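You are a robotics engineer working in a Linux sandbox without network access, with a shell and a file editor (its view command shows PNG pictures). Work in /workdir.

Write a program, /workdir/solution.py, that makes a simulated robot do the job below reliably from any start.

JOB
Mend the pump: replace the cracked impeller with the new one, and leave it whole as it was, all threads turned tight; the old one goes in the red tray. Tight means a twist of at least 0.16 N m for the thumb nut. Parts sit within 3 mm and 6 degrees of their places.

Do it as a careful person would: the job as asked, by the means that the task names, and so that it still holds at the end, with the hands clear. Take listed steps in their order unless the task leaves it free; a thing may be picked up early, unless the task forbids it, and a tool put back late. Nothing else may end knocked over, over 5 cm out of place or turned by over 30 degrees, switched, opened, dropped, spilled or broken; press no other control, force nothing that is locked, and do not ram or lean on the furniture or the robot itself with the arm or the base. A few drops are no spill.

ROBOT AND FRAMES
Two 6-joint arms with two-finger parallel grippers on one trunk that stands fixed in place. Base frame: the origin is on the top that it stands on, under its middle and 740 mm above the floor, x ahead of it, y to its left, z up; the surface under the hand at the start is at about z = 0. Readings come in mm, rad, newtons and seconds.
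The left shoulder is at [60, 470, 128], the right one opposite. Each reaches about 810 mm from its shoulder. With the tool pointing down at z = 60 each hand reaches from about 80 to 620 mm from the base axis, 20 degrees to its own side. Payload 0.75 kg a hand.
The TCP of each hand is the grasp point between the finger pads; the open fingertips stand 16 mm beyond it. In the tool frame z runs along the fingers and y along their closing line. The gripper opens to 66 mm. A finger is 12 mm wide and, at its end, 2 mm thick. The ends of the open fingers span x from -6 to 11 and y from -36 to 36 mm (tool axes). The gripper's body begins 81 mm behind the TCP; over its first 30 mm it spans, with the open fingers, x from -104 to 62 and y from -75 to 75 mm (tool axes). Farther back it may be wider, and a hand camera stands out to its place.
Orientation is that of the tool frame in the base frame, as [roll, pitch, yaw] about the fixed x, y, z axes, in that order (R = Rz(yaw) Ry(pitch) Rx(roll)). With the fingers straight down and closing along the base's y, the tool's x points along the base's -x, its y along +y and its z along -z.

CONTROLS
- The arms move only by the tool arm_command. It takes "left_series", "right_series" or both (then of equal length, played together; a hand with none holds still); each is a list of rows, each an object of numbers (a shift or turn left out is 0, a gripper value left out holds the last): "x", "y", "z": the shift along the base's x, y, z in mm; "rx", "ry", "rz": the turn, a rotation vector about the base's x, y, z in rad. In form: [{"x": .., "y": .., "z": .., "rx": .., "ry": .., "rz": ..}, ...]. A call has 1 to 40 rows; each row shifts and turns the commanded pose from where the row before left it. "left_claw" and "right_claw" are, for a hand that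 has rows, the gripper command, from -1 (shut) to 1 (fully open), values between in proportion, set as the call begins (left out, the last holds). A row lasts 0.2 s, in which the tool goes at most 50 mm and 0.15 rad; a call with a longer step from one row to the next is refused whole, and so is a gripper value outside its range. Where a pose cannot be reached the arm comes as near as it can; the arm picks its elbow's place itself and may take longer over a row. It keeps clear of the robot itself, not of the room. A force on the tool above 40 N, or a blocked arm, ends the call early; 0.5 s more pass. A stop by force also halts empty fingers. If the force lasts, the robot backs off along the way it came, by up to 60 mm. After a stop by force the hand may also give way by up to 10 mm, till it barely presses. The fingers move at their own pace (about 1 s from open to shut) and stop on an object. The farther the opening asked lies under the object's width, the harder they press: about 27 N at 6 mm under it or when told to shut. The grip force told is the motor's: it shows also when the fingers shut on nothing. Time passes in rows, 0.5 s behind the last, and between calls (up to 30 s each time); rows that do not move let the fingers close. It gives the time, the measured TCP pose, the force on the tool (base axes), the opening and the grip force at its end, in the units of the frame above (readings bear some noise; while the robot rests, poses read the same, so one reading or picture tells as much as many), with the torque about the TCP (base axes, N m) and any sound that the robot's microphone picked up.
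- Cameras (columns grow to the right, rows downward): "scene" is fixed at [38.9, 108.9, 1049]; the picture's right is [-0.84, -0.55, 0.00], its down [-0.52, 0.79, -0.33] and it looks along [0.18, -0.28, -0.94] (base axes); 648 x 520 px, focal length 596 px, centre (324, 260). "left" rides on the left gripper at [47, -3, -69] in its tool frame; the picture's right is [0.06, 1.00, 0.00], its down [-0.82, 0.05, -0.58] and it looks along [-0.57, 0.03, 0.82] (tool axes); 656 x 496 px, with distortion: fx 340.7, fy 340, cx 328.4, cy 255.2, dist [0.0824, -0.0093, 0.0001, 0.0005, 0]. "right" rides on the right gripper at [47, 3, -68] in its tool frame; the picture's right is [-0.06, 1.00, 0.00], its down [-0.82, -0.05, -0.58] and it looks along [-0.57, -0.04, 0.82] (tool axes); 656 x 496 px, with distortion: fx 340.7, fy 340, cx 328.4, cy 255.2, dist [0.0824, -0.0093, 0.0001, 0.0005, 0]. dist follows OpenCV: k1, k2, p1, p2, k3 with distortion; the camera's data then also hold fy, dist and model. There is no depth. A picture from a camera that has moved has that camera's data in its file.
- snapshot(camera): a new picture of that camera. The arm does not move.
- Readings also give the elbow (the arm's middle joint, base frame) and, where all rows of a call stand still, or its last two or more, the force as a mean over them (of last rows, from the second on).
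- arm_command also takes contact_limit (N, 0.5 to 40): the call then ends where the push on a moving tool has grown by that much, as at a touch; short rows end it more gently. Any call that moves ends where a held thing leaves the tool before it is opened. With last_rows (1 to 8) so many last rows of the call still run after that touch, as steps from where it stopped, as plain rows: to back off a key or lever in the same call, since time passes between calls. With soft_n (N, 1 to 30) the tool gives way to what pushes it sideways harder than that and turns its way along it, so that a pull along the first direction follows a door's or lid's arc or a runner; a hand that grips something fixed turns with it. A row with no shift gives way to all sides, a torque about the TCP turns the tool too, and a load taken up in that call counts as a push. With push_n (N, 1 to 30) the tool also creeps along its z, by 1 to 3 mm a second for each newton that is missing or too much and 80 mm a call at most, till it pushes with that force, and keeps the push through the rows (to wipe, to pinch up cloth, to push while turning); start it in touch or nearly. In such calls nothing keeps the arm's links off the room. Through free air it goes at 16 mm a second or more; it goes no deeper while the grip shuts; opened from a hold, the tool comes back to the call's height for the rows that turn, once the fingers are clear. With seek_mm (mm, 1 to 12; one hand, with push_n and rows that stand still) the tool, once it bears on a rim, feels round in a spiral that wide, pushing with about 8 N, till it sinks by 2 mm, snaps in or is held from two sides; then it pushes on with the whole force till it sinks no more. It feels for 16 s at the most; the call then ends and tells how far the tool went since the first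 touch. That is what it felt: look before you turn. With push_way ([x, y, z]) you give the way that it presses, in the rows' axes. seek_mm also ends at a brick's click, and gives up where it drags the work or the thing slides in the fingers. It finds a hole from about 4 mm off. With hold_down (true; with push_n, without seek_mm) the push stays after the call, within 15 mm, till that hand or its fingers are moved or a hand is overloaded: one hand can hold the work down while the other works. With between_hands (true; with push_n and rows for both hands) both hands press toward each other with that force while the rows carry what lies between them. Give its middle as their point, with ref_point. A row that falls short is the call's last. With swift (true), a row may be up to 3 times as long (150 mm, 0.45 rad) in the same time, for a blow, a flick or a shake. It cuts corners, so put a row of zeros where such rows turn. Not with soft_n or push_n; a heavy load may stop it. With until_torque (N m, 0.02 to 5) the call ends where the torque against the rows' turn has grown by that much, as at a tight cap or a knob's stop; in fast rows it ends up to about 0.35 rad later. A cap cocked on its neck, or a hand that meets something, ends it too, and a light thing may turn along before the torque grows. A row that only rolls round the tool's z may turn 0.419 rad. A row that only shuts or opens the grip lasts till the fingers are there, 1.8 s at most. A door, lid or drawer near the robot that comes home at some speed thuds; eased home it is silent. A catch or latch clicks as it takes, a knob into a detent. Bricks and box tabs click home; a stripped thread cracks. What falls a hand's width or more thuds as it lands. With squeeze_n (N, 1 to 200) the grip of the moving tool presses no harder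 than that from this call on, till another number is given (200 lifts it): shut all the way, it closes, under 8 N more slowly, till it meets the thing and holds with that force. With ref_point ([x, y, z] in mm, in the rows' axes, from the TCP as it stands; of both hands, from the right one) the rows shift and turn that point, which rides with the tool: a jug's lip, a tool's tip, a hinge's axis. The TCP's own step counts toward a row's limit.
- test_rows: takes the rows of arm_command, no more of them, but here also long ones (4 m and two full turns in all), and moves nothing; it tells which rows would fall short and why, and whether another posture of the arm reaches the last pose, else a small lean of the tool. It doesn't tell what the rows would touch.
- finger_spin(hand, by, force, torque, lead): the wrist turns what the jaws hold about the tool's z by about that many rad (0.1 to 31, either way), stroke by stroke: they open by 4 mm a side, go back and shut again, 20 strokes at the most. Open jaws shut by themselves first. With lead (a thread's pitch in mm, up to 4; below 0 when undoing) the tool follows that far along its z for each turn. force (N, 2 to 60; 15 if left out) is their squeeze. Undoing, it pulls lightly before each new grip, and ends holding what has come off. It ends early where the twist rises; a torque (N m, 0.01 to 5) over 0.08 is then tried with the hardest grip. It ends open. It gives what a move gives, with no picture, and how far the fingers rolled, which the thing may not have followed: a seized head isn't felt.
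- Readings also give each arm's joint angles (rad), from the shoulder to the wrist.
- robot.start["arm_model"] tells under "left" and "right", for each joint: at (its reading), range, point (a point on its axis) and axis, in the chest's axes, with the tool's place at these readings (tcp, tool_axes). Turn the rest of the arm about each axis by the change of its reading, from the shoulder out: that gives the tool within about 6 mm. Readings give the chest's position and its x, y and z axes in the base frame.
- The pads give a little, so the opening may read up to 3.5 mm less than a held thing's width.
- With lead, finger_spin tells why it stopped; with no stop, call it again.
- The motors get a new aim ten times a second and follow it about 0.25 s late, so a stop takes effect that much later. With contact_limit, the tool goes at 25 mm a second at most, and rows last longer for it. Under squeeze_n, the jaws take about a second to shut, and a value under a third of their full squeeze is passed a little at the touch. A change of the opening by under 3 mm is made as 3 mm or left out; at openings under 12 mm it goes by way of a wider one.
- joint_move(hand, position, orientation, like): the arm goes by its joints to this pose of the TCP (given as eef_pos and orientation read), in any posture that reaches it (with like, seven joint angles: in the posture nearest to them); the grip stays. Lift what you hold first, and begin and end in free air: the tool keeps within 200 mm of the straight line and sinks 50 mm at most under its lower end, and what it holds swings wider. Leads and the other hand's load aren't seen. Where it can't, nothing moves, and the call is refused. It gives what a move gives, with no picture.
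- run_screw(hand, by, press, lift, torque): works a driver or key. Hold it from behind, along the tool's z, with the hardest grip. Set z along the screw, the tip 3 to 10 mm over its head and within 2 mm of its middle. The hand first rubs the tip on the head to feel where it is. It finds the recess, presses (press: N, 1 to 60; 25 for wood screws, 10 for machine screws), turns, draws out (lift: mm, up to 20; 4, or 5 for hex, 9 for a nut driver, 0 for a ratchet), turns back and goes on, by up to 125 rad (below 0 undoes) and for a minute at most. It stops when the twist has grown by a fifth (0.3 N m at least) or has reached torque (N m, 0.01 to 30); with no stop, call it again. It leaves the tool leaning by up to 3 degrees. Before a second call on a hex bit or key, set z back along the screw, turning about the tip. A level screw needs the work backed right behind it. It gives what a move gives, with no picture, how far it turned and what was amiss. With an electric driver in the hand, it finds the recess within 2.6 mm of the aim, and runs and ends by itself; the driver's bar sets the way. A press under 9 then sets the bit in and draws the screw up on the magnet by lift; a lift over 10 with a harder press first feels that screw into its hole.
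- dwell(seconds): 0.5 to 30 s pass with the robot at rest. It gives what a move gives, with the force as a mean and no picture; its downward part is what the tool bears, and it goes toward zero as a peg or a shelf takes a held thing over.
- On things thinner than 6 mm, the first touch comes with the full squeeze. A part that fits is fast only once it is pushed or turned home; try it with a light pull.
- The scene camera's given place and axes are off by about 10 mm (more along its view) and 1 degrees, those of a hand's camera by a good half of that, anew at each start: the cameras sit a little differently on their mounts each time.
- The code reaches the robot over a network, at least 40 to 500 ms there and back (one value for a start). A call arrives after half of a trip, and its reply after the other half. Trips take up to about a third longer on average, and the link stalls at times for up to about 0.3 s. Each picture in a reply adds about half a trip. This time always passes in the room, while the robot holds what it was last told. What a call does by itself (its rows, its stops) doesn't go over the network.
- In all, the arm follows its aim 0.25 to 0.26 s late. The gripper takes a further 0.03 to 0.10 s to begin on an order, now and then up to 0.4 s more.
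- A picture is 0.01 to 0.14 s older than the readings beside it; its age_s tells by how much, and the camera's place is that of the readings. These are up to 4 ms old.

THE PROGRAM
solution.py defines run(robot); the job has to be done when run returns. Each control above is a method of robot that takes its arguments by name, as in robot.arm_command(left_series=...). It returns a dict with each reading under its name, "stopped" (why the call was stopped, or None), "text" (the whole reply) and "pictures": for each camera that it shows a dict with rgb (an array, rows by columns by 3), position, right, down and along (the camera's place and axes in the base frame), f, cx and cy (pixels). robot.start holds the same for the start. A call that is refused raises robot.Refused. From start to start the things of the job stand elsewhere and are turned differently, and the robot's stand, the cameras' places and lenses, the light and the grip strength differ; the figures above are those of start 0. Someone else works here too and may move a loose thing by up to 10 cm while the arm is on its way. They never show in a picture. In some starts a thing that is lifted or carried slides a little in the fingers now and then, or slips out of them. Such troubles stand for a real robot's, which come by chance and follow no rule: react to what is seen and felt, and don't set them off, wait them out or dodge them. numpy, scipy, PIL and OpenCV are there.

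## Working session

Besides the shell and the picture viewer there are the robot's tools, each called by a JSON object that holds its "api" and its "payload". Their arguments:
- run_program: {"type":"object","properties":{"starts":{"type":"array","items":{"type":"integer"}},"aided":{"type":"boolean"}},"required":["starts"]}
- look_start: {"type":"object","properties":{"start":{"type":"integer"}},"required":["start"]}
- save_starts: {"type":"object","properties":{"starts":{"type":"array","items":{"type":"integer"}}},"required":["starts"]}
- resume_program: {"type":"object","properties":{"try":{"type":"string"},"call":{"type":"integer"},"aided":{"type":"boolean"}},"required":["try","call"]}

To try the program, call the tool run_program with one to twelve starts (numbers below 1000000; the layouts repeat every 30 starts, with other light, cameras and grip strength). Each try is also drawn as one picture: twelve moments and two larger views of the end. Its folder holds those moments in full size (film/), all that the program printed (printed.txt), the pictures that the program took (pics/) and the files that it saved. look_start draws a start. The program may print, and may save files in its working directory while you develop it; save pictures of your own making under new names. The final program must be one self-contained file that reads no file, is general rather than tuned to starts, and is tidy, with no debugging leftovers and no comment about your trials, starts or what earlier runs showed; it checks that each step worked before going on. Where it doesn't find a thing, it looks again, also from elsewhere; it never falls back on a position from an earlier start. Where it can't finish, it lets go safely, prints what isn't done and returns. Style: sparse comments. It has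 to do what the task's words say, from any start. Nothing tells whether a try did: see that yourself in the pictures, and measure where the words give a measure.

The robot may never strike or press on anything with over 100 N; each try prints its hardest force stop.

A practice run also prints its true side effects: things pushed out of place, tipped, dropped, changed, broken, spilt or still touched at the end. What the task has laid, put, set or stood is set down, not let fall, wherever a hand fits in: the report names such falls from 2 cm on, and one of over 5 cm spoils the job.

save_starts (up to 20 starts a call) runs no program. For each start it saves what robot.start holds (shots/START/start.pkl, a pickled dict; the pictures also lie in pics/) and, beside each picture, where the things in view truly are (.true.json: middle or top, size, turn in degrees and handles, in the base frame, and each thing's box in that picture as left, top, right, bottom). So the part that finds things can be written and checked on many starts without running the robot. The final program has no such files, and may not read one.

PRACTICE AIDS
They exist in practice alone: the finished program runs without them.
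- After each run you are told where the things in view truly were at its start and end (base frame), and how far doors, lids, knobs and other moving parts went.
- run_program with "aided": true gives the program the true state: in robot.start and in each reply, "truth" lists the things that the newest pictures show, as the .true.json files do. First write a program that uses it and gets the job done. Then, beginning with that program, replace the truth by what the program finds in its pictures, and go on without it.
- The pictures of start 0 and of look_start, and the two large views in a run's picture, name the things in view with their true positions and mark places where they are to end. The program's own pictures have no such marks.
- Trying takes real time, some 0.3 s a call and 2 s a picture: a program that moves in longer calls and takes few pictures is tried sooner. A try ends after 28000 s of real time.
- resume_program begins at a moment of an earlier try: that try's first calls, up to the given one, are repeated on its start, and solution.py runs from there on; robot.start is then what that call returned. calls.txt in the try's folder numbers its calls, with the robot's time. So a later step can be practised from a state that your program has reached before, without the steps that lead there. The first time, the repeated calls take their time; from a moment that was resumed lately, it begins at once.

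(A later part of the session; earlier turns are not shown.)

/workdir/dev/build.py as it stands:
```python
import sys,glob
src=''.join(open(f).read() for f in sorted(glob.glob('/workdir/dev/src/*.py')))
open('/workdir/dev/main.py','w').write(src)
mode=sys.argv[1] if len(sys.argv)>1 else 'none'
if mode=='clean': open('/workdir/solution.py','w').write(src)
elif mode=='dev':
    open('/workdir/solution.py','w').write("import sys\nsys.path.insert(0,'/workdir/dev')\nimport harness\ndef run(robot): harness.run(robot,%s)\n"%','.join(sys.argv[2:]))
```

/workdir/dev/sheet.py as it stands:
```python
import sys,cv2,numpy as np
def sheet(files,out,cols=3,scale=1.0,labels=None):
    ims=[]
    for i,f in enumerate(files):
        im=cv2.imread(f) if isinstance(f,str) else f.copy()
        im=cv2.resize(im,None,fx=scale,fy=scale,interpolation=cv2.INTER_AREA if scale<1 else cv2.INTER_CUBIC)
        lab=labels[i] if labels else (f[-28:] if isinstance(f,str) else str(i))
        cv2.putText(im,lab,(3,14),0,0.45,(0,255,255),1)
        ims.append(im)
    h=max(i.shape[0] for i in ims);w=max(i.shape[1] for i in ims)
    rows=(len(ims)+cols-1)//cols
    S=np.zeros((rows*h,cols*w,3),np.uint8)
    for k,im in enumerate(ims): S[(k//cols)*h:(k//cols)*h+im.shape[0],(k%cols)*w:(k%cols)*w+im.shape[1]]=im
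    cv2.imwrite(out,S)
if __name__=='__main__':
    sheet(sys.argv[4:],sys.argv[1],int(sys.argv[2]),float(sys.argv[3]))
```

{"api": "run_program", "payload": {"starts": [156,157,158,159,160,161,162,163,164,165,166,167]}}

```text
start 156: the program ran to its end; ended at 646 s after 405 calls; force stops 0; side effects: none; picture: runs/061_start156/film.png
truly, at the start (base frame, mm): drain pump middle [125.0, 38.0, 49.0], turned -73.0 degrees; new impeller middle [178.0, 293.0, 20.0], turned -144.0 degrees; pump cover middle [120.0, 37.0, 100.0], turned -73.0 degrees; thumb nut middle [104.0, 86.0, 93.0], turned -73.0 degrees; thumb nut middle [135.0, -13.0, 93.0], turned -73.0 degrees; red tray top [235.0, -200.0, 4.0], turned -90.0 degrees; pump leaflet middle [553.0, -128.0, 133.0], turned -90.0 degrees; red tray middle [235.0, -200.0, 7.0], turned -90.0 degrees; small red t-shirt middle [396.0, 254.0, 11.0], its own corners (two of the hem, then the upper outer ends) [[505.0, 281.0, 12.0], [505.0, 207.0, 8.0], [426.0, 188.0, 9.0], [424.0, 319.0, 11.0]], the middle of its top edge [508.0, 259.0, 8.0], 27% lying open; spares tray middle [178.0, 293.0, 7.0], turned -54.0 degrees
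truly, at the end (base frame, mm): drain pump middle [126.0, 40.0, 49.0], turned -72.0 degrees; pump cover middle [121.0, 40.0, 100.0], turned -72.0 degrees; thumb nut middle [104.0, 88.0, 93.0], turned 158.0 degrees; thumb nut middle [137.0, -11.0, 93.0], turned -176.0 degrees; cracked impeller middle [236.0, -203.0, 20.0], turned -103.0 degrees; red tray top [235.0, -200.0, 4.0], turned -90.0 degrees; spares tray middle [178.0, 293.0, 7.0], turned -54.0 degrees; red tray middle [235.0, -200.0, 7.0], turned -90.0 degrees; small red t-shirt middle [396.0, 254.0, 11.0], its own corners (two of the hem, then the upper outer ends) [[505.0, 281.0, 12.0], [505.0, 207.0, 8.0], [426.0, 188.0, 9.0], [424.0, 319.0, 11.0]], the middle of its top edge [508.0, 259.0, 8.0], 27% lying open
Thumb nut tightened with 0.34 N m.
Thumb nut tightened with 0.31 N m.

start 157: the program ran to its end; ended at 749 s after 466 calls; force stops 0; side effects: none; picture: runs/061_start157/film.png
truly, at the start (base frame, mm): drain pump middle [151.0, 42.0, 49.0], turned -30.0 degrees; new impeller middle [167.0, 230.0, 20.0], turned 175.0 degrees; pump cover middle [149.0, 38.0, 100.0], turned -30.0 degrees; shaft cap middle [149.0, 38.0, 96.0], turned -30.0 degrees; thumb nut middle [104.0, 64.0, 93.0], turned -30.0 degrees; thumb nut middle [194.0, 12.0, 93.0], turned -30.0 degrees; red tray top [184.0, -260.0, 4.0], turned -72.0 degrees; small red t-shirt middle [396.0, 204.0, 11.0], its own corners (two of the hem, then the upper outer ends) [[505.0, 231.0, 12.0], [505.0, 157.0, 8.0], [426.0, 138.0, 9.0], [424.0, 269.0, 11.0]], the middle of its top edge [508.0, 209.0, 8.0], 27% lying open; pump leaflet middle [550.0, -170.0, 133.0], turned -90.0 degrees; spares tray middle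 [167.0, 230.0, 7.0], turned -95.0 degrees; red tray middle [184.0, -260.0, 7.0], turned -72.0 degrees
truly, at the end (base frame, mm): drain pump middle [169.0, 47.0, 49.0], turned -41.0 degrees; new impeller middle [165.0, 44.0, 73.0], turned 156.0 degrees; pump cover middle [166.0, 43.0, 100.0], turned -40.0 degrees; shaft cap middle [166.0, 43.0, 96.0], turned -41.0 degrees; thumb nut middle [126.0, 77.0, 93.0], turned 5.0 degrees; thumb nut middle [205.0, 9.0, 93.0], turned -142.0 degrees; cracked impeller middle [185.0, -260.0, 20.0], turned -56.0 degrees; red tray top [184.0, -260.0, 4.0], turned -72.0 degrees; red tray middle [184.0, -260.0, 7.0], turned -72.0 degrees; spares tray middle [167.0, 230.0, 7.0], turned -95.0 degrees; small red t-shirt middle [396.0, 204.0, 11.0], its own corners (two of the hem, then the upper outer ends) [[505.0, 231.0, 12.0], [505.0, 157.0, 8.0], [426.0, 138.0, 9.0], [424.0, 269.0, 11.0]], the middle of its top edge [508.0, 209.0, 8.0], 27% lying open; pump leaflet middle [550.0, -170.0, 133.0], turned -90.0 degrees
Thumb nut tightened with 0.34 N m.
Thumb nut tightened with 0.32 N m.

start 158: the program ran to its end; ended at 692 s after 469 calls; force stops 0; side effects: none; picture: runs/061_start158/film.png
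truly, at the start (base frame, mm): drain pump middle [249.0, 13.0, 49.0], turned -89.0 degrees; new impeller middle [188.0, 334.0, 20.0], turned 160.0 degrees; pump cover middle [243.0, 12.0, 100.0], turned -89.0 degrees; shaft cap middle [243.0, 12.0, 96.0], turned -89.0 degrees; thumb nut middle [242.0, 64.0, 93.0], turned -89.0 degrees; thumb nut middle [245.0, -40.0, 93.0], turned -89.0 degrees; cracked impeller middle [243.0, 12.0, 73.0], turned -89.0 degrees; red tray top [213.0, -183.0, 4.0], turned -88.0 degrees; pump leaflet middle [551.0, -129.0, 133.0], turned -90.0 degrees; red tray middle [213.0, -183.0, 7.0], turned -88.0 degrees; small red t-shirt middle [396.0, 254.0, 11.0], its own corners (two of the hem, then the upper outer ends) [[505.0, 281.0, 12.0], [505.0, 207.0, 8.0], [426.0, 188.0, 9.0], [424.0, 319.0, 11.0]], the middle of its top edge [508.0, 259.0, 8.0], 27% lying open; spares tray middle [188.0, 334.0, 7.0], turned -110.0 degrees
truly, at the end (base frame, mm): drain pump middle [252.0, 16.0, 49.0], turned -87.0 degrees; pump cover middle [247.0, 17.0, 100.0], turned -87.0 degrees; thumb nut middle [244.0, 68.0, 93.0], turned 168.0 degrees; thumb nut middle [250.0, -36.0, 93.0], turned 171.0 degrees; cracked impeller middle [213.0, -184.0, 20.0], turned -97.0 degrees; red tray top [213.0, -183.0, 4.0], turned -88.0 degrees; spares tray middle [188.0, 334.0, 7.0], turned -110.0 degrees; small red t-shirt middle [396.0, 254.0, 11.0], its own corners (two of the hem, then the upper outer ends) [[505.0, 281.0, 12.0], [505.0, 207.0, 8.0], [426.0, 188.0, 9.0], [424.0, 319.0, 11.0]], the middle of its top edge [508.0, 259.0, 8.0], 27% lying open; red tray middle [213.0, -183.0, 7.0], turned -88.0 degrees
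Trouble: the shaft cap is not where it was.
Thumb nut tightened with 0.38 N m.
Thumb nut tightened with 0.34 N m.

start 159: the program ran to its end; ended at 718 s after 466 calls; force stops 0; side effects: none; picture: runs/061_start159/film.png
truly, at the start (base frame, mm): drain pump middle [141.0, -64.0, 49.0], turned -95.0 degrees; new impeller middle [119.0, 205.0, 20.0], turned 176.0 degrees; pump cover middle [136.0, -63.0, 100.0], turned -95.0 degrees; thumb nut middle [140.0, -11.0, 93.0], turned -95.0 degrees; thumb nut middle [132.0, -115.0, 93.0], turned -95.0 degrees; red tray top [141.0, -269.0, 4.0], turned -85.0 degrees; small red t-shirt middle [346.0, 204.0, 11.0], its own corners (two of the hem, then the upper outer ends) [[455.0, 231.0, 12.0], [455.0, 157.0, 8.0], [376.0, 138.0, 9.0], [374.0, 269.0, 11.0]], the middle of its top edge [458.0, 209.0, 8.0], 27% lying open; pump leaflet middle [502.0, -188.0, 133.0], turned -89.0 degrees; red tray middle [141.0, -269.0, 7.0], turned -85.0 degrees; spares tray middle [119.0, 205.0, 7.0], turned -94.0 degrees
truly, at the end (base frame, mm): drain pump middle [144.0, -60.0, 49.0], turned -97.0 degrees; new impeller middle [138.0, -60.0, 73.0], turned 165.0 degrees; pump cover middle [139.0, -59.0, 100.0], turned -97.0 degrees; shaft cap middle [139.0, -59.0, 96.0], turned -95.0 degrees; thumb nut middle [145.0, -8.0, 93.0], turned 80.0 degrees; thumb nut middle [132.0, -111.0, 93.0], turned 168.0 degrees; cracked impeller middle [140.0, -271.0, 20.0], turned -106.0 degrees; red tray top [142.0, -269.0, 4.0], turned -85.0 degrees; red tray middle [142.0, -269.0, 7.0], turned -85.0 degrees; spares tray middle [119.0, 205.0, 7.0], turned -94.0 degrees; small red t-shirt middle [346.0, 204.0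, 11.0], its own corners (two of the hem, then the upper outer ends) [[455.0, 231.0, 12.0], [455.0, 157.0, 8.0], [376.0, 138.0, 9.0], [374.0, 269.0, 11.0]], the middle of its top edge [458.0, 209.0, 8.0], 27% lying open; pump leaflet middle [502.0, -188.0, 133.0], turned -89.0 degrees
Thumb nut tightened with 0.39 N m.
Thumb nut tightened with 0.31 N m.

start 160: the program ran to its end; ended at 797 s after 460 calls; force stops 0; side effects: none; picture: runs/061_start160/film.png
truly, at the start (base frame, mm): drain pump middle [219.0, -61.0, 49.0], turned -53.0 degrees; new impeller middle [93.0, 233.0, 20.0], turned -167.0 degrees; pump cover middle [215.0, -64.0, 100.0], turned -53.0 degrees; thumb nut middle [184.0, -23.0, 93.0], turned -53.0 degrees; thumb nut middle [246.0, -106.0, 93.0], turned -53.0 degrees; red tray top [77.0, -275.0, 4.0], turned -89.0 degrees; small red t-shirt middle [296.0, 204.0, 11.0], its own corners (two of the hem, then the upper outer ends) [[405.0, 231.0, 12.0], [405.0, 157.0, 8.0], [326.0, 138.0, 9.0], [324.0, 269.0, 11.0]], the middle of its top edge [408.0, 209.0, 8.0], 27% lying open; pump leaflet middle [451.0, -159.0, 133.0], turned -89.0 degrees; red tray middle [77.0, -275.0, 7.0], turned -89.0 degrees; spares tray middle [93.0, 233.0, 7.0], turned -77.0 degrees
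truly, at the end (base frame, mm): drain pump middle [221.0, -61.0, 49.0], turned -50.0 degrees; new impeller middle [217.0, -64.0, 73.0], turned -158.0 degrees; pump cover middle [217.0, -64.0, 100.0], turned -49.0 degrees; thumb nut middle [183.0, -24.0, 93.0], turned -162.0 degrees; thumb nut middle [250.0, -104.0, 93.0], turned -152.0 degrees; cracked impeller middle [81.0, -278.0, 20.0], turned -31.0 degrees; red tray top [77.0, -274.0, 4.0], turned -89.0 degrees; red tray middle [77.0, -274.0, 7.0], turned -89.0 degrees; spares tray middle [93.0, 233.0, 7.0], turned -77.0 degrees; small red t-shirt middle [296.0, 204.0, 11.0], its own corners (two of the hem, then the upper outer ends) [[405.0, 231.0, 12.0], [405.0, 157.0, 8.0], [326.0, 138.0, 9.0], [324.0, 269.0, 11.0]], the middle of its top edge [408.0, 209.0, 8.0], 27% lying open; pump leaflet middle [451.0, -159.0, 133.0], turned -89.0 degrees
Thumb nut tightened with 0.36 N m.
Thumb nut tightened with 0.32 N m.

start 161: the program ran to its end; ended at 677 s after 426 calls; force stops 0; side effects: none; picture: runs/061_start161/film.png
truly, at the start (base frame, mm): drain pump middle [224.0, 85.0, 49.0], turned -77.0 degrees; new impeller middle [203.0, 274.0, 20.0], turned -155.0 degrees; pump cover middle [219.0, 84.0, 100.0], turned -77.0 degrees; thumb nut middle [207.0, 135.0, 93.0], turned -77.0 degrees; thumb nut middle [230.0, 33.0, 93.0], turned -77.0 degrees; red tray top [204.0, -211.0, 4.0], turned -65.0 degrees; pump leaflet middle [551.0, -151.0, 133.0], turned -89.0 degrees; small red t-shirt middle [396.0, 254.0, 11.0], its own corners (two of the hem, then the upper outer ends) [[505.0, 281.0, 12.0], [505.0, 207.0, 8.0], [426.0, 188.0, 9.0], [424.0, 319.0, 11.0]], the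 middle of its top edge [508.0, 259.0, 8.0], 27% lying open; red tray middle [204.0, -211.0, 7.0], turned -65.0 degrees; spares tray middle [203.0, 274.0, 7.0], turned -65.0 degrees
truly, at the end (base frame, mm): drain pump middle [223.0, 79.0, 49.0], turned -74.0 degrees; pump cover middle [218.0, 78.0, 100.0], turned -74.0 degrees; shaft cap middle [217.0, 78.0, 96.0], turned -77.0 degrees; thumb nut middle [203.0, 128.0, 93.0], turned 177.0 degrees; thumb nut middle [232.0, 28.0, 93.0], turned -178.0 degrees; cracked impeller middle [205.0, -213.0, 20.0], turned -92.0 degrees; red tray top [204.0, -211.0, 4.0], turned -65.0 degrees; spares tray middle [203.0, 273.0, 7.0], turned -65.0 degrees; red tray middle [204.0, -211.0, 7.0], turned -65.0 degrees; small red t-shirt middle [396.0, 254.0, 11.0], its own corners (two of the hem, then the upper outer ends) [[505.0, 281.0, 12.0], [505.0, 207.0, 8.0], [426.0, 188.0, 9.0], [424.0, 319.0, 11.0]], the middle of its top edge [508.0, 259.0, 8.0], 27% lying open; pump leaflet middle [551.0, -151.0, 133.0], turned -89.0 degrees
Thumb nut tightened with 0.36 N m.
Thumb nut tightened with 0.32 N m.

start 162: the program ran to its end; ended at 691 s after 399 calls; force stops 0; side effects: none; picture: runs/061_start162/film.png
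truly, at the start (base frame, mm): drain pump middle [167.0, 105.0, 49.0], turned -96.0 degrees; new impeller middle [211.0, 328.0, 20.0], turned 180.0 degrees; pump cover middle [161.0, 105.0, 100.0], turned -96.0 degrees; shaft cap middle [161.0, 105.0, 96.0], turned -96.0 degrees; thumb nut middle [167.0, 157.0, 93.0], turned -96.0 degrees; thumb nut middle [156.0, 54.0, 93.0], turned -96.0 degrees; red tray top [167.0, -157.0, 4.0], turned -85.0 degrees; red tray middle [167.0, -157.0, 7.0], turned -85.0 degrees; pump leaflet middle [550.0, -120.0, 133.0], turned -90.0 degrees; spares tray middle [211.0, 328.0, 7.0], turned -90.0 degrees; small red t-shirt middle [396.0, 254.0, 11.0], its own corners (two of the hem, then the upper outer ends) [[505.0, 281.0, 12.0], [505.0, 207.0, 8.0], [426.0, 188.0, 9.0], [424.0, 319.0, 11.0]], the middle of its top edge [508.0, 259.0, 8.0], 27% lying open
truly, at the end (base frame, mm): drain pump middle [160.0, 100.0, 49.0], turned -90.0 degrees; pump cover middle [154.0, 100.0, 100.0], turned -90.0 degrees; shaft cap middle [155.0, 100.0, 96.0], turned -92.0 degrees; thumb nut middle [155.0, 152.0, 93.0], turned 154.0 degrees; thumb nut middle [155.0, 48.0, 93.0], turned 159.0 degrees; cracked impeller middle [166.0, -157.0, 20.0], turned -99.0 degrees; red tray top [168.0, -157.0, 4.0], turned -85.0 degrees; spares tray middle [211.0, 328.0, 7.0], turned -90.0 degrees; small red t-shirt middle [396.0, 254.0, 11.0], its own corners (two of the hem, then the upper outer ends) [[505.0, 281.0, 12.0], [505.0, 207.0, 8.0], [426.0, 188.0, 9.0], [424.0, 319.0, 11.0]], the middle of its top edge [508.0, 259.0, 8.0], 27% lying open; red tray middle [168.0, -157.0, 7.0], turned -85.0 degrees
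Thumb nut tightened with 0.33 N m.
Thumb nut tightened with 0.32 N m.

start 163: the program ran to its end; ended at 783 s after 488 calls; force stops 0; side effects: none; picture: runs/061_start163/film.png
truly, at the start (base frame, mm): drain pump middle [168.0, 13.0, 49.0], turned -112.0 degrees; new impeller middle [88.0, 237.0, 20.0], turned -164.0 degrees; pump cover middle [163.0, 15.0, 100.0], turned -112.0 degrees; thumb nut middle [182.0, 64.0, 93.0], turned -112.0 degrees; thumb nut middle [144.0, -33.0, 93.0], turned -112.0 degrees; red tray top [74.0, -190.0, 4.0], turned -68.0 degrees; pump leaflet middle [454.0, -166.0, 133.0], turned -89.0 degrees; small red t-shirt middle [296.0, 204.0, 11.0], its own corners (two of the hem, then the upper outer ends) [[405.0, 231.0, 12.0], [405.0, 157.0, 8.0], [326.0, 138.0, 9.0], [324.0, 269.0, 11.0]], the middle of its top edge [408.0, 209.0, 8.0], 27% lying open; spares tray middle [88.0, 237.0, 7.0], turned -74.0 degrees; red tray middle [74.0, -190.0, 7.0], turned -68.0 degrees
truly, at the end (base frame, mm): drain pump middle [132.0, 55.0, 49.0], turned -171.0 degrees; pump cover middle [132.0, 60.0, 100.0], turned -171.0 degrees; thumb nut middle [183.0, 69.0, 93.0], turned 45.0 degrees; thumb nut middle [80.0, 52.0, 93.0], turned 175.0 degrees; cracked impeller middle [71.0, -189.0, 20.0], turned -164.0 degrees; red tray top [74.0, -190.0, 4.0], turned -68.0 degrees; small red t-shirt middle [273.0, 242.0, 11.0], its own corners (two of the hem, then the upper outer ends) [[384.0, 222.0, 12.0], [350.0, 153.0, 8.0], [274.0, 171.0, 9.0], [325.0, 289.0, 11.0]], the middle of its top edge [377.0, 200.0, 9.0], 28% lying open; spares tray middle [82.0, 239.0, 7.0], turned -74.0 degrees; pump leaflet middle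 [454.0, -166.0, 133.0], turned -89.0 degrees; red tray middle [74.0, -190.0, 7.0], turned -68.0 degrees
Trouble: the pump is not where it was.
Thumb nut tightened with 0.33 N m.
Thumb nut tightened with 0.37 N m.

start 164: the program ran to its end; ended at 849 s after 419 calls; force stops 0; side effects: none; picture: runs/061_start164/film.png
truly, at the start (base frame, mm): drain pump middle [230.0, -26.0, 49.0], turned -126.0 degrees; new impeller middle [211.0, 255.0, 20.0], turned -167.0 degrees; pump cover middle [226.0, -23.0, 100.0], turned -126.0 degrees; shaft cap middle [226.0, -23.0, 96.0], turned -126.0 degrees; thumb nut middle [256.0, 19.0, 93.0], turned -126.0 degrees; thumb nut middle [196.0, -65.0, 93.0], turned -126.0 degrees; red tray top [191.0, -265.0, 4.0], turned -101.0 degrees; small red t-shirt middle [396.0, 204.0, 11.0], its own corners (two of the hem, then the upper outer ends) [[505.0, 231.0, 12.0], [505.0, 157.0, 8.0], [426.0, 138.0, 9.0], [424.0, 269.0, 11.0]], the middle of its top edge [508.0, 209.0, 8.0], 27% lying open; spares tray middle [211.0, 255.0, 7.0], turned -77.0 degrees; pump leaflet middle [550.0, -170.0, 133.0], turned -90.0 degrees; red tray middle [191.0, -265.0, 7.0], turned -101.0 degrees
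truly, at the end (base frame, mm): drain pump middle [240.0, -29.0, 49.0], turned -120.0 degrees; pump cover middle [235.0, -26.0, 100.0], turned -120.0 degrees; shaft cap middle [236.0, -26.0, 96.0], turned -123.0 degrees; thumb nut middle [262.0, 19.0, 93.0], turned 129.0 degrees; thumb nut middle [209.0, -71.0, 93.0], turned 156.0 degrees; cracked impeller middle [192.0, -268.0, 20.0], turned -130.0 degrees; red tray top [191.0, -265.0, 4.0], turned -101.0 degrees; spares tray middle [211.0, 255.0, 7.0], turned -77.0 degrees; red tray middle [191.0, -265.0, 7.0], turned -101.0 degrees; small red t-shirt middle [396.0, 204.0, 11.0], its own corners (two of the hem, then the upper outer ends) [[505.0, 231.0, 12.0], [505.0, 157.0, 8.0], [426.0, 138.0, 9.0], [424.0, 269.0, 11.0]], the middle of its top edge [508.0, 209.0, 8.0], 27% lying open; pump leaflet middle [550.0, -170.0, 133.0], turned -90.0 degrees
Thumb nut tightened with 0.36 N m.
Thumb nut tightened with 0.32 N m.

start 165: the program ran to its end; ended at 731 s after 466 calls; force stops 0; side effects: none; picture: runs/061_start165/film.png
truly, at the start (base frame, mm): drain pump middle [126.0, 86.0, 49.0], turned -109.0 degrees; new impeller middle [203.0, 316.0, 20.0], turned -152.0 degrees; pump cover middle [121.0, 88.0, 100.0], turned -109.0 degrees; thumb nut middle [138.0, 137.0, 93.0], turned -109.0 degrees; thumb nut middle [104.0, 39.0, 93.0], turned -109.0 degrees; red tray top [195.0, -150.0, 4.0], turned -65.0 degrees; small red t-shirt middle [396.0, 254.0, 11.0], its own corners (two of the hem, then the upper outer ends) [[505.0, 281.0, 12.0], [505.0, 207.0, 8.0], [426.0, 188.0, 9.0], [424.0, 319.0, 11.0]], the middle of its top edge [508.0, 259.0, 8.0], 27% lying open;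 spares tray middle [203.0, 316.0, 7.0], turned -62.0 degrees; pump leaflet middle [552.0, -111.0, 133.0], turned -89.0 degrees; red tray middle [195.0, -150.0, 7.0], turned -65.0 degrees
truly, at the end (base frame, mm): drain pump middle [123.0, 86.0, 49.0], turned -101.0 degrees; new impeller middle [118.0, 87.0, 73.0], turned 175.0 degrees; pump cover middle [118.0, 87.0, 100.0], turned -101.0 degrees; shaft cap middle [117.0, 87.0, 96.0], turned -100.0 degrees; thumb nut middle [127.0, 138.0, 93.0], turned 138.0 degrees; thumb nut middle [108.0, 36.0, 93.0], turned -47.0 degrees; cracked impeller middle [196.0, -150.0, 20.0], turned -134.0 degrees; red tray top [195.0, -150.0, 4.0], turned -65.0 degrees; spares tray middle [203.0, 316.0, 7.0], turned -62.0 degrees; small red t-shirt middle [396.0, 254.0, 11.0], its own corners (two of the hem, then the upper outer ends) [[505.0, 281.0, 12.0], [505.0, 207.0, 8.0], [426.0, 188.0, 9.0], [424.0, 319.0, 11.0]], the middle of its top edge [508.0, 259.0, 8.0], 27% lying open; red tray middle [195.0, -150.0, 7.0], turned -65.0 degrees
Thumb nut tightened with 0.36 N m.
Thumb nut tightened with 0.35 N m.

start 166: the program ran to its end; ended at 816 s after 445 calls; force stops 0; side effects: none; picture: runs/061_start166/film.png
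truly, at the start (base frame, mm): drain pump middle [215.0, 19.0, 49.0], turned -27.0 degrees; new impeller middle [182.0, 269.0, 20.0], turned 151.0 degrees; pump cover middle [213.0, 14.0, 100.0], turned -27.0 degrees; shaft cap middle [213.0, 14.0, 96.0], turned -27.0 degrees; thumb nut middle [167.0, 38.0, 93.0], turned -27.0 degrees; thumb nut middle [259.0, -9.0, 93.0], turned -27.0 degrees; red tray top [202.0, -241.0, 4.0], turned -124.0 degrees; small red t-shirt middle [396.0, 204.0, 11.0], its own corners (two of the hem, then the upper outer ends) [[505.0, 231.0, 12.0], [505.0, 157.0, 8.0], [426.0, 138.0, 9.0], [424.0, 269.0, 11.0]], the middle of its top edge [508.0, 209.0, 8.0], 27% lying open; red tray middle [202.0, -241.0, 7.0], turned -124.0 degrees; pump leaflet middle [550.0, -170.0, 133.0], turned -90.0 degrees; spares tray middle [182.0, 269.0, 7.0], turned -119.0 degrees
truly, at the end (base frame, mm): drain pump middle [215.0, 14.0, 49.0], turned -29.0 degrees; pump cover middle [212.0, 8.0, 100.0], turned -29.0 degrees; shaft cap middle [212.0, 9.0, 96.0], turned -29.0 degrees; thumb nut middle [167.0, 34.0, 93.0], turned -135.0 degrees; thumb nut middle [258.0, -16.0, 93.0], turned -133.0 degrees; cracked impeller middle [201.0, -245.0, 20.0], turned -44.0 degrees; red tray top [202.0, -241.0, 4.0], turned -124.0 degrees; spares tray middle [182.0, 269.0, 7.0], turned -119.0 degrees; red tray middle [202.0, -241.0, 7.0], turned -124.0 degrees; small red t-shirt middle [396.0, 204.0, 11.0], its own corners (two of the hem, then the upper outer ends) [[505.0, 231.0, 12.0], [505.0, 157.0, 8.0], [426.0, 138.0, 9.0], [424.0, 269.0, 11.0]], the middle of its top edge [508.0, 209.0, 8.0], 27% lying open; pump leaflet middle [550.0, -170.0, 133.0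], turned -90.0 degrees
Thumb nut tightened with 0.34 N m.
Thumb nut tightened with 0.34 N m.

start 167: the program ran to its end; ended at 836 s after 514 calls; force stops 0; side effects: none; picture: runs/061_start167/film.png
truly, at the start (base frame, mm): drain pump middle [265.0, 58.0, 49.0], turned -60.0 degrees; new impeller middle [216.0, 257.0, 20.0], turned 177.0 degrees; pump cover middle [260.0, 55.0, 100.0], turned -60.0 degrees; thumb nut middle [234.0, 100.0, 93.0], turned -60.0 degrees; thumb nut middle [286.0, 10.0, 93.0], turned -60.0 degrees; red tray top [211.0, -211.0, 4.0], turned -129.0 degrees; pump leaflet middle [550.0, -120.0, 133.0], turned -90.0 degrees; small red t-shirt middle [396.0, 254.0, 11.0], its own corners (two of the hem, then the upper outer ends) [[505.0, 281.0, 12.0], [505.0, 207.0, 8.0], [426.0, 188.0, 9.0], [424.0, 319.0, 11.0]], the middle of its top edge [508.0, 259.0, 8.0], 27% lying open; spares tray middle [216.0, 257.0, 7.0], turned -93.0 degrees; red tray middle [211.0, -211.0, 7.0], turned -129.0 degrees
truly, at the end (base frame, mm): drain pump middle [270.0, 52.0, 49.0], turned -65.0 degrees; pump cover middle [266.0, 50.0, 100.0], turned -65.0 degrees; shaft cap middle [265.0, 50.0, 96.0], turned -57.0 degrees; thumb nut middle [243.0, 97.0, 93.0], turned -165.0 degrees; thumb nut middle [287.0, 3.0, 93.0], turned -167.0 degrees; cracked impeller middle [211.0, -209.0, 20.0], turned -71.0 degrees; red tray top [211.0, -211.0, 4.0], turned -129.0 degrees; spares tray middle [216.0, 257.0, 7.0], turned -93.0 degrees; red tray middle [211.0, -211.0, 7.0], turned -129.0 degrees; small red t-shirt middle [396.0, 254.0, 11.0], its own corners (two of the hem, then the upper outer ends) [[505.0, 281.0,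 12.0], [505.0, 207.0, 8.0], [426.0, 188.0, 9.0], [424.0, 319.0, 11.0]], the middle of its top edge [508.0, 259.0, 8.0], 27% lying open
Trouble: the left arm was stopped.
Thumb nut tightened with 0.31 N m.
Thumb nut tightened with 0.35 N m.
```

View /workdir/runs/061_start163/film.png

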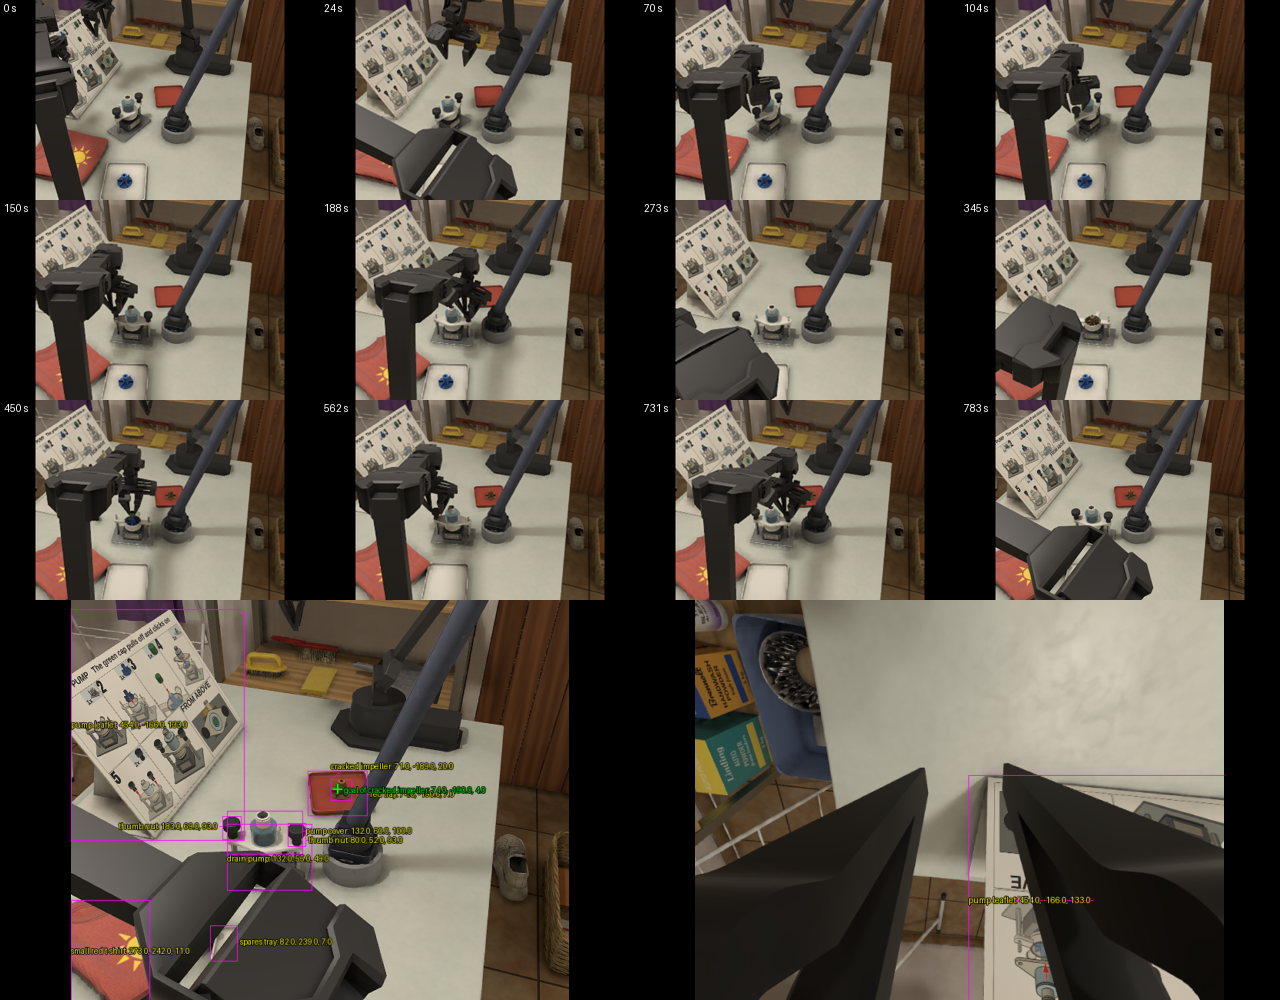

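```bash
cd /workdir && cat runs/061_start163/printed.txt; ls runs/061_start163/film; ls runs/061_start163/pics/*.png | xargs -n1 basename | tr '\n' ' '; cat dev/pv.py; grep -n "joint_move" runs/061_start167/calls.txt | cut -c1-80; head -3 runs/061_start167/calls.txt
```

```text
Trouble: the pump is not where it was.
Thumb nut tightened with 0.33 N m.
Thumb nut tightened with 0.37 N m.
00_0s.png
01_24s.png
02_70s.png
03_104s.png
04_150s.png
05_188s.png
06_273s.png
07_345s.png
08_450s.png
09_562s.png
10_731s.png
11_783s.png
000_left.png 000_right.png 000_scene.png 003_scene.png 006_left.png 008_left.png 011_left.png 015_right.png 017_right.png 020_right.png 024_left.png 027_left.png 039_left.png 043_left.png 047_left.png 051_left.png 055_left.png 059_left.png 065_left.png 070_left.png 073_left.png 080_left.png 082_left.png 084_left.png 088_left.png 093_left.png 095_left.png 098_left.png 106_left.png 108_left.png 111_left.png 123_left.png 126_left.png 130_left.png 133_left.png 137_left.png 140_left.png 144_left.png 147_left.png 151_left.png 154_left.png 158_left.png 161_left.png 164_left.png 166_left.png 169_left.png 171_left.png 177_left.png 180_left.png 183_left.png 188_left.png 191_left.png 197_left.png 199_left.png 203_left.png 208_left.png 210_left.png 217_left.png 220_right.png 222_right.png 225_right.png 230_right.png 232_right.png 234_right.png 240_right.png 243_scene.png 245_left.png 247_left.png 249_left.png 252_left.png 256_left.png 259_left.png 263_left.png 265_left.png 269_left.png 275_left.png 278_left.png 281_left.png 285_left.png 287_left.png 290_left.png 293_left.png 295_left.png 299_left.png 307_left.png 309_left.png 312_left.png 316_left.png 319_left.png 324_left.png 328_left.png 333_left.png 335_left.png 338_left.png 343_left.png 345_left.png 348_left.png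 352_left.png 357_left.png 365_left.png 373_left.png 380_left.png 387_left.png 393_left.png 400_left.png 414_left.png 416_left.png 419_left.png 425_left.png 427_left.png 431_left.png 434_left.png 439_left.png 446_left.png 452_left.png 458_left.png 464_left.png 472_left.png 482_left.png 488_left.png 495_left.png 502_left.png 509_left.png 515_left.png 521_left.png 535_left.png # sheet of the pictures of a clean run: pv.py run cols scale lo-hi (call numbers)
import sys,glob,os,cv2,re
from sheet import sheet
d=glob.glob('/workdir/runs/%03d_start%s'%(int(sys.argv[1].split('.')[0]),sys.argv[1].split('.')[1]))[0]
calls=[int(l.split()[0]) for l in open(d+'/calls.txt') if 'snapshot' in l]
F=sorted(glob.glob(d+'/pics/*.png'),key=lambda f:int(os.path.basename(f).split('_')[0]))[-len(calls):]
lo,hi=map(int,sys.argv[4].split('-')); s=float(sys.argv[3])
sel=[(n,f) for n,f in zip(calls,F) if lo<=n<=hi]
sheet([cv2.resize(cv2.imread(f),(int(656*s),int(496*s)),interpolation=cv2.INTER_AREA) for n,f in sel],'/workdir/dev/a.png',int(sys.argv[2]),1,[str(n) for n,f in sel])
1:1 1.6 s joint_move
2:2 3.8 s joint_move
10:10 20.1 s joint_move
17:17 37.5 s joint_move
173:173 325.4 s joint_move
196:196 363.6 s joint_move
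243:243 425.6 s joint_move
248:248 434.2 s joint_move
251:251 441.7 s joint_move
514:514 835.7 s joint_move
1 1.6 s joint_move
2 3.8 s joint_move
3 4.0 s snapshot
```

```bash
cd /workdir/dev && sed -n 40,95p ../runs/061_start163/calls.txt | tr '\n' ';'; python pv.py 61.163 4 .5 18-95
```

```text
40 87.5 s snapshot;41 91.9 s arm_command;42 95.9 s arm_command;43 96.0 s snapshot;44 100.5 s arm_command;45 104.5 s arm_command;46 104.6 s snapshot;47 106.0 s arm_command;48 106.8 s arm_command;49 111.0 s arm_command;50 112.3 s arm_command;51 112.4 s snapshot;52 114.0 s arm_command;53 114.8 s arm_command;54 118.8 s arm_command;55 119.0 s snapshot;56 123.5 s arm_command;57 124.8 s arm_command;58 124.9 s snapshot;59 126.3 s arm_command;60 128.0 s arm_command;61 129.8 s arm_command;62 133.8 s arm_command;63 133.9 s snapshot;64 136.5 s arm_command;65 136.6 s snapshot;66 140.2 s arm_command;67 140.3 s snapshot;68 142.1 s arm_command;69 144.3 s arm_command;70 144.4 s snapshot;71 145.5 s arm_command;72 149.6 s arm_command;73 150.8 s arm_command;74 150.9 s snapshot;75 152.6 s arm_command;76 152.7 s snapshot;77 158.7 s arm_command;78 158.8 s snapshot;79 161.2 s arm_command;80 162.6 s arm_command;81 163.4 s arm_command;82 164.4 s arm_command;83 166.1 s arm_command;84 167.7 s arm_command;85 167.8 s snapshot;86 172.2 s arm_command;87 172.3 s snapshot;88 174.1 s arm_command;89 176.1 s arm_command;90 176.2 s snapshot;91 177.4 s arm_command;92 179.3 s arm_command;93 180.4 s arm_command;94 181.2 s arm_command;95 182.0 s arm_command;
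```

View /workdir/dev/a.png

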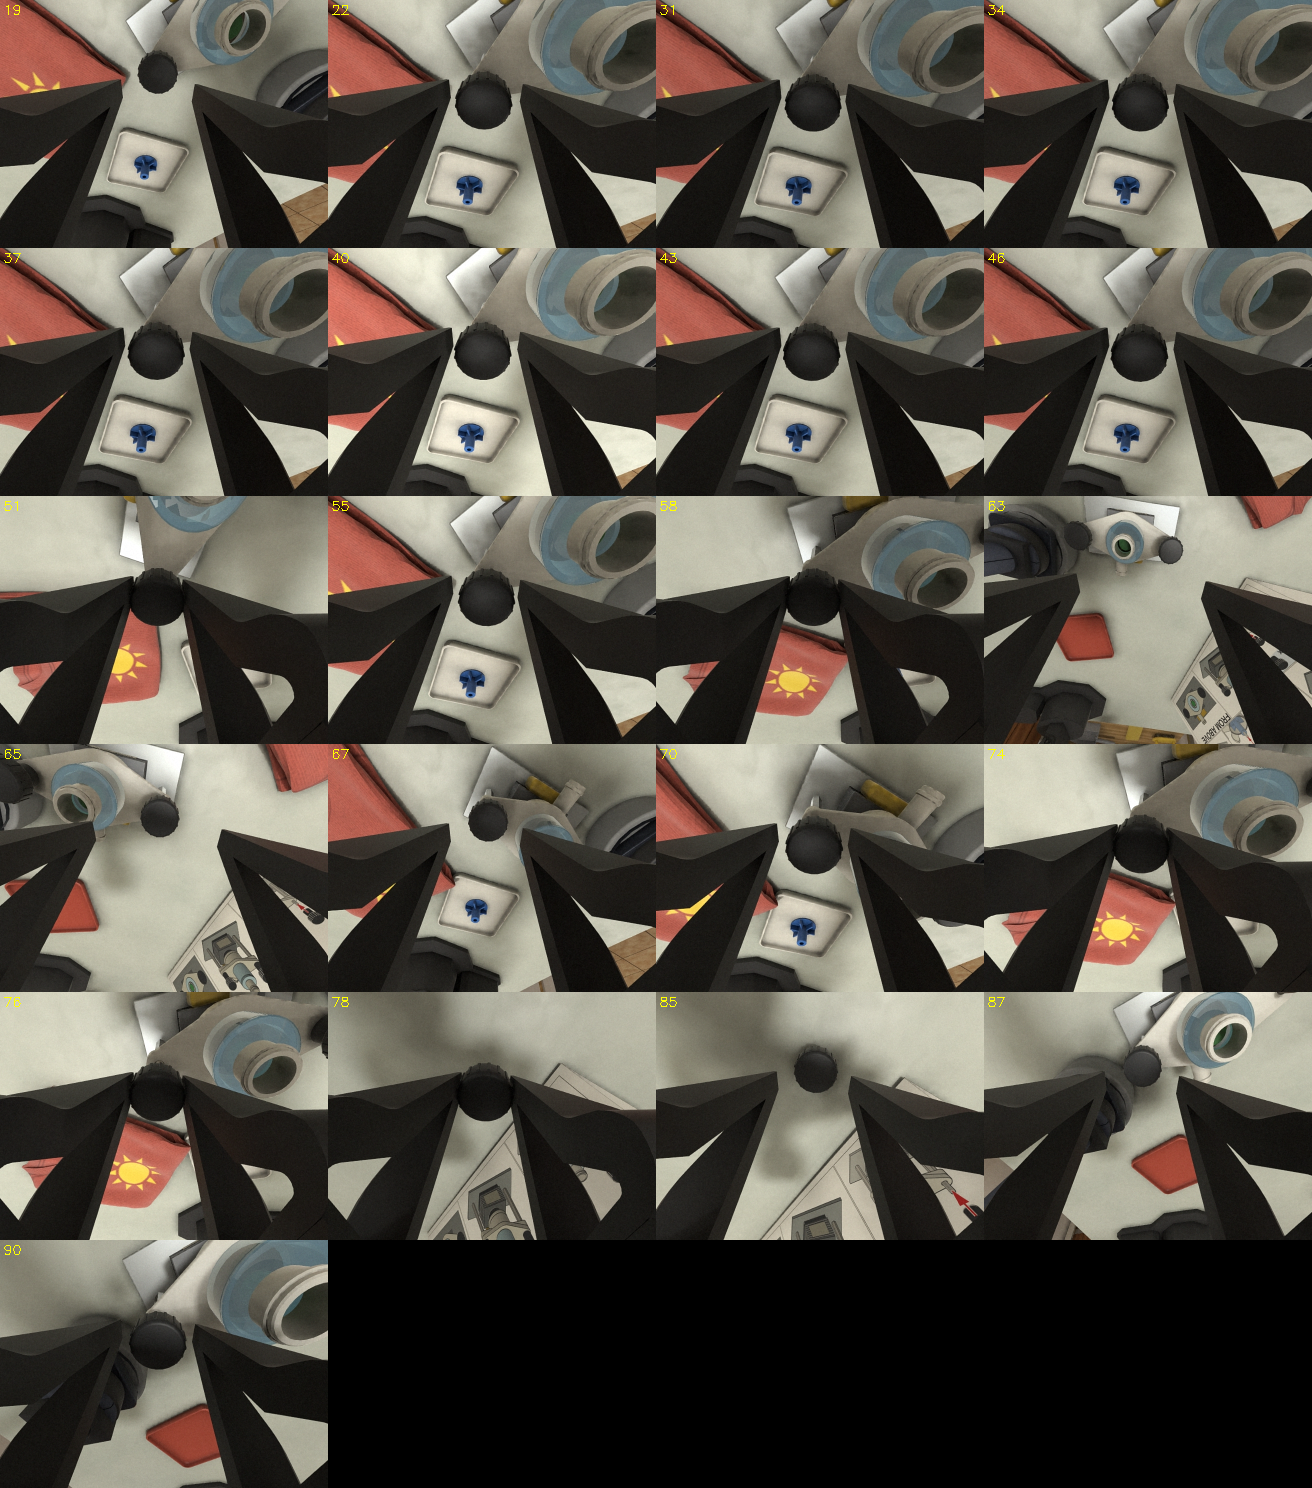

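```bash
cd /workdir/dev && python build.py dev steps=1
```

```text
(no output)
```

{"api": "run_program", "payload": {"starts": [163], "aided": true}}

```text
start 163: the program ran to its end; ended at 191 s after 100 calls; force stops 0; side effects: none; picture: runs/062_start163/film.png
truly, at the start (base frame, mm): drain pump middle [168.0, 13.0, 49.0], turned -112.0 degrees; new impeller middle [88.0, 237.0, 20.0], turned -164.0 degrees; pump cover middle [163.0, 15.0, 100.0], turned -112.0 degrees; thumb nut middle [182.0, 64.0, 93.0], turned -112.0 degrees; thumb nut middle [144.0, -33.0, 93.0], turned -112.0 degrees; red tray top [74.0, -190.0, 4.0], turned -68.0 degrees; pump leaflet middle [454.0, -166.0, 133.0], turned -89.0 degrees; small red t-shirt middle [296.0, 204.0, 11.0], its own corners (two of the hem, then the upper outer ends) [[405.0, 231.0, 12.0], [405.0, 157.0, 8.0], [326.0, 138.0, 9.0], [324.0, 269.0, 11.0]], the middle of its top edge [408.0, 209.0, 8.0], 27% lying open; spares tray middle [88.0, 237.0, 7.0], turned -74.0 degrees; red tray middle [74.0, -190.0, 7.0], turned -68.0 degrees
truly, at the end (base frame, mm): drain pump middle [170.0, 10.0, 49.0], turned -111.0 degrees; new impeller middle [88.0, 237.0, 20.0], turned -164.0 degrees; pump cover middle [166.0, 12.0, 100.0], turned -111.0 degrees; thumb nut middle [240.0, 365.0, 16.0], turned 52.0 degrees; thumb nut middle [147.0, -37.0, 93.0], turned -111.0 degrees; red tray top [74.0, -190.0, 4.0], turned -68.0 degrees; small red t-shirt middle [296.0, 204.0, 11.0], its own corners (two of the hem, then the upper outer ends) [[405.0, 231.0, 12.0], [405.0, 157.0, 8.0], [326.0, 138.0, 9.0], [324.0, 269.0, 11.0]], the middle of its top edge [408.0, 209.0, 8.0], 27%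 lying open; spares tray middle [88.0, 237.0, 7.0], turned -74.0 degrees; pump leaflet middle [454.0, -166.0, 133.0], turned -89.0 degrees; red tray middle [74.0, -190.0, 7.0], turned -68.0 degrees
100 end; real 288 s, pictures 27 todo 9
```

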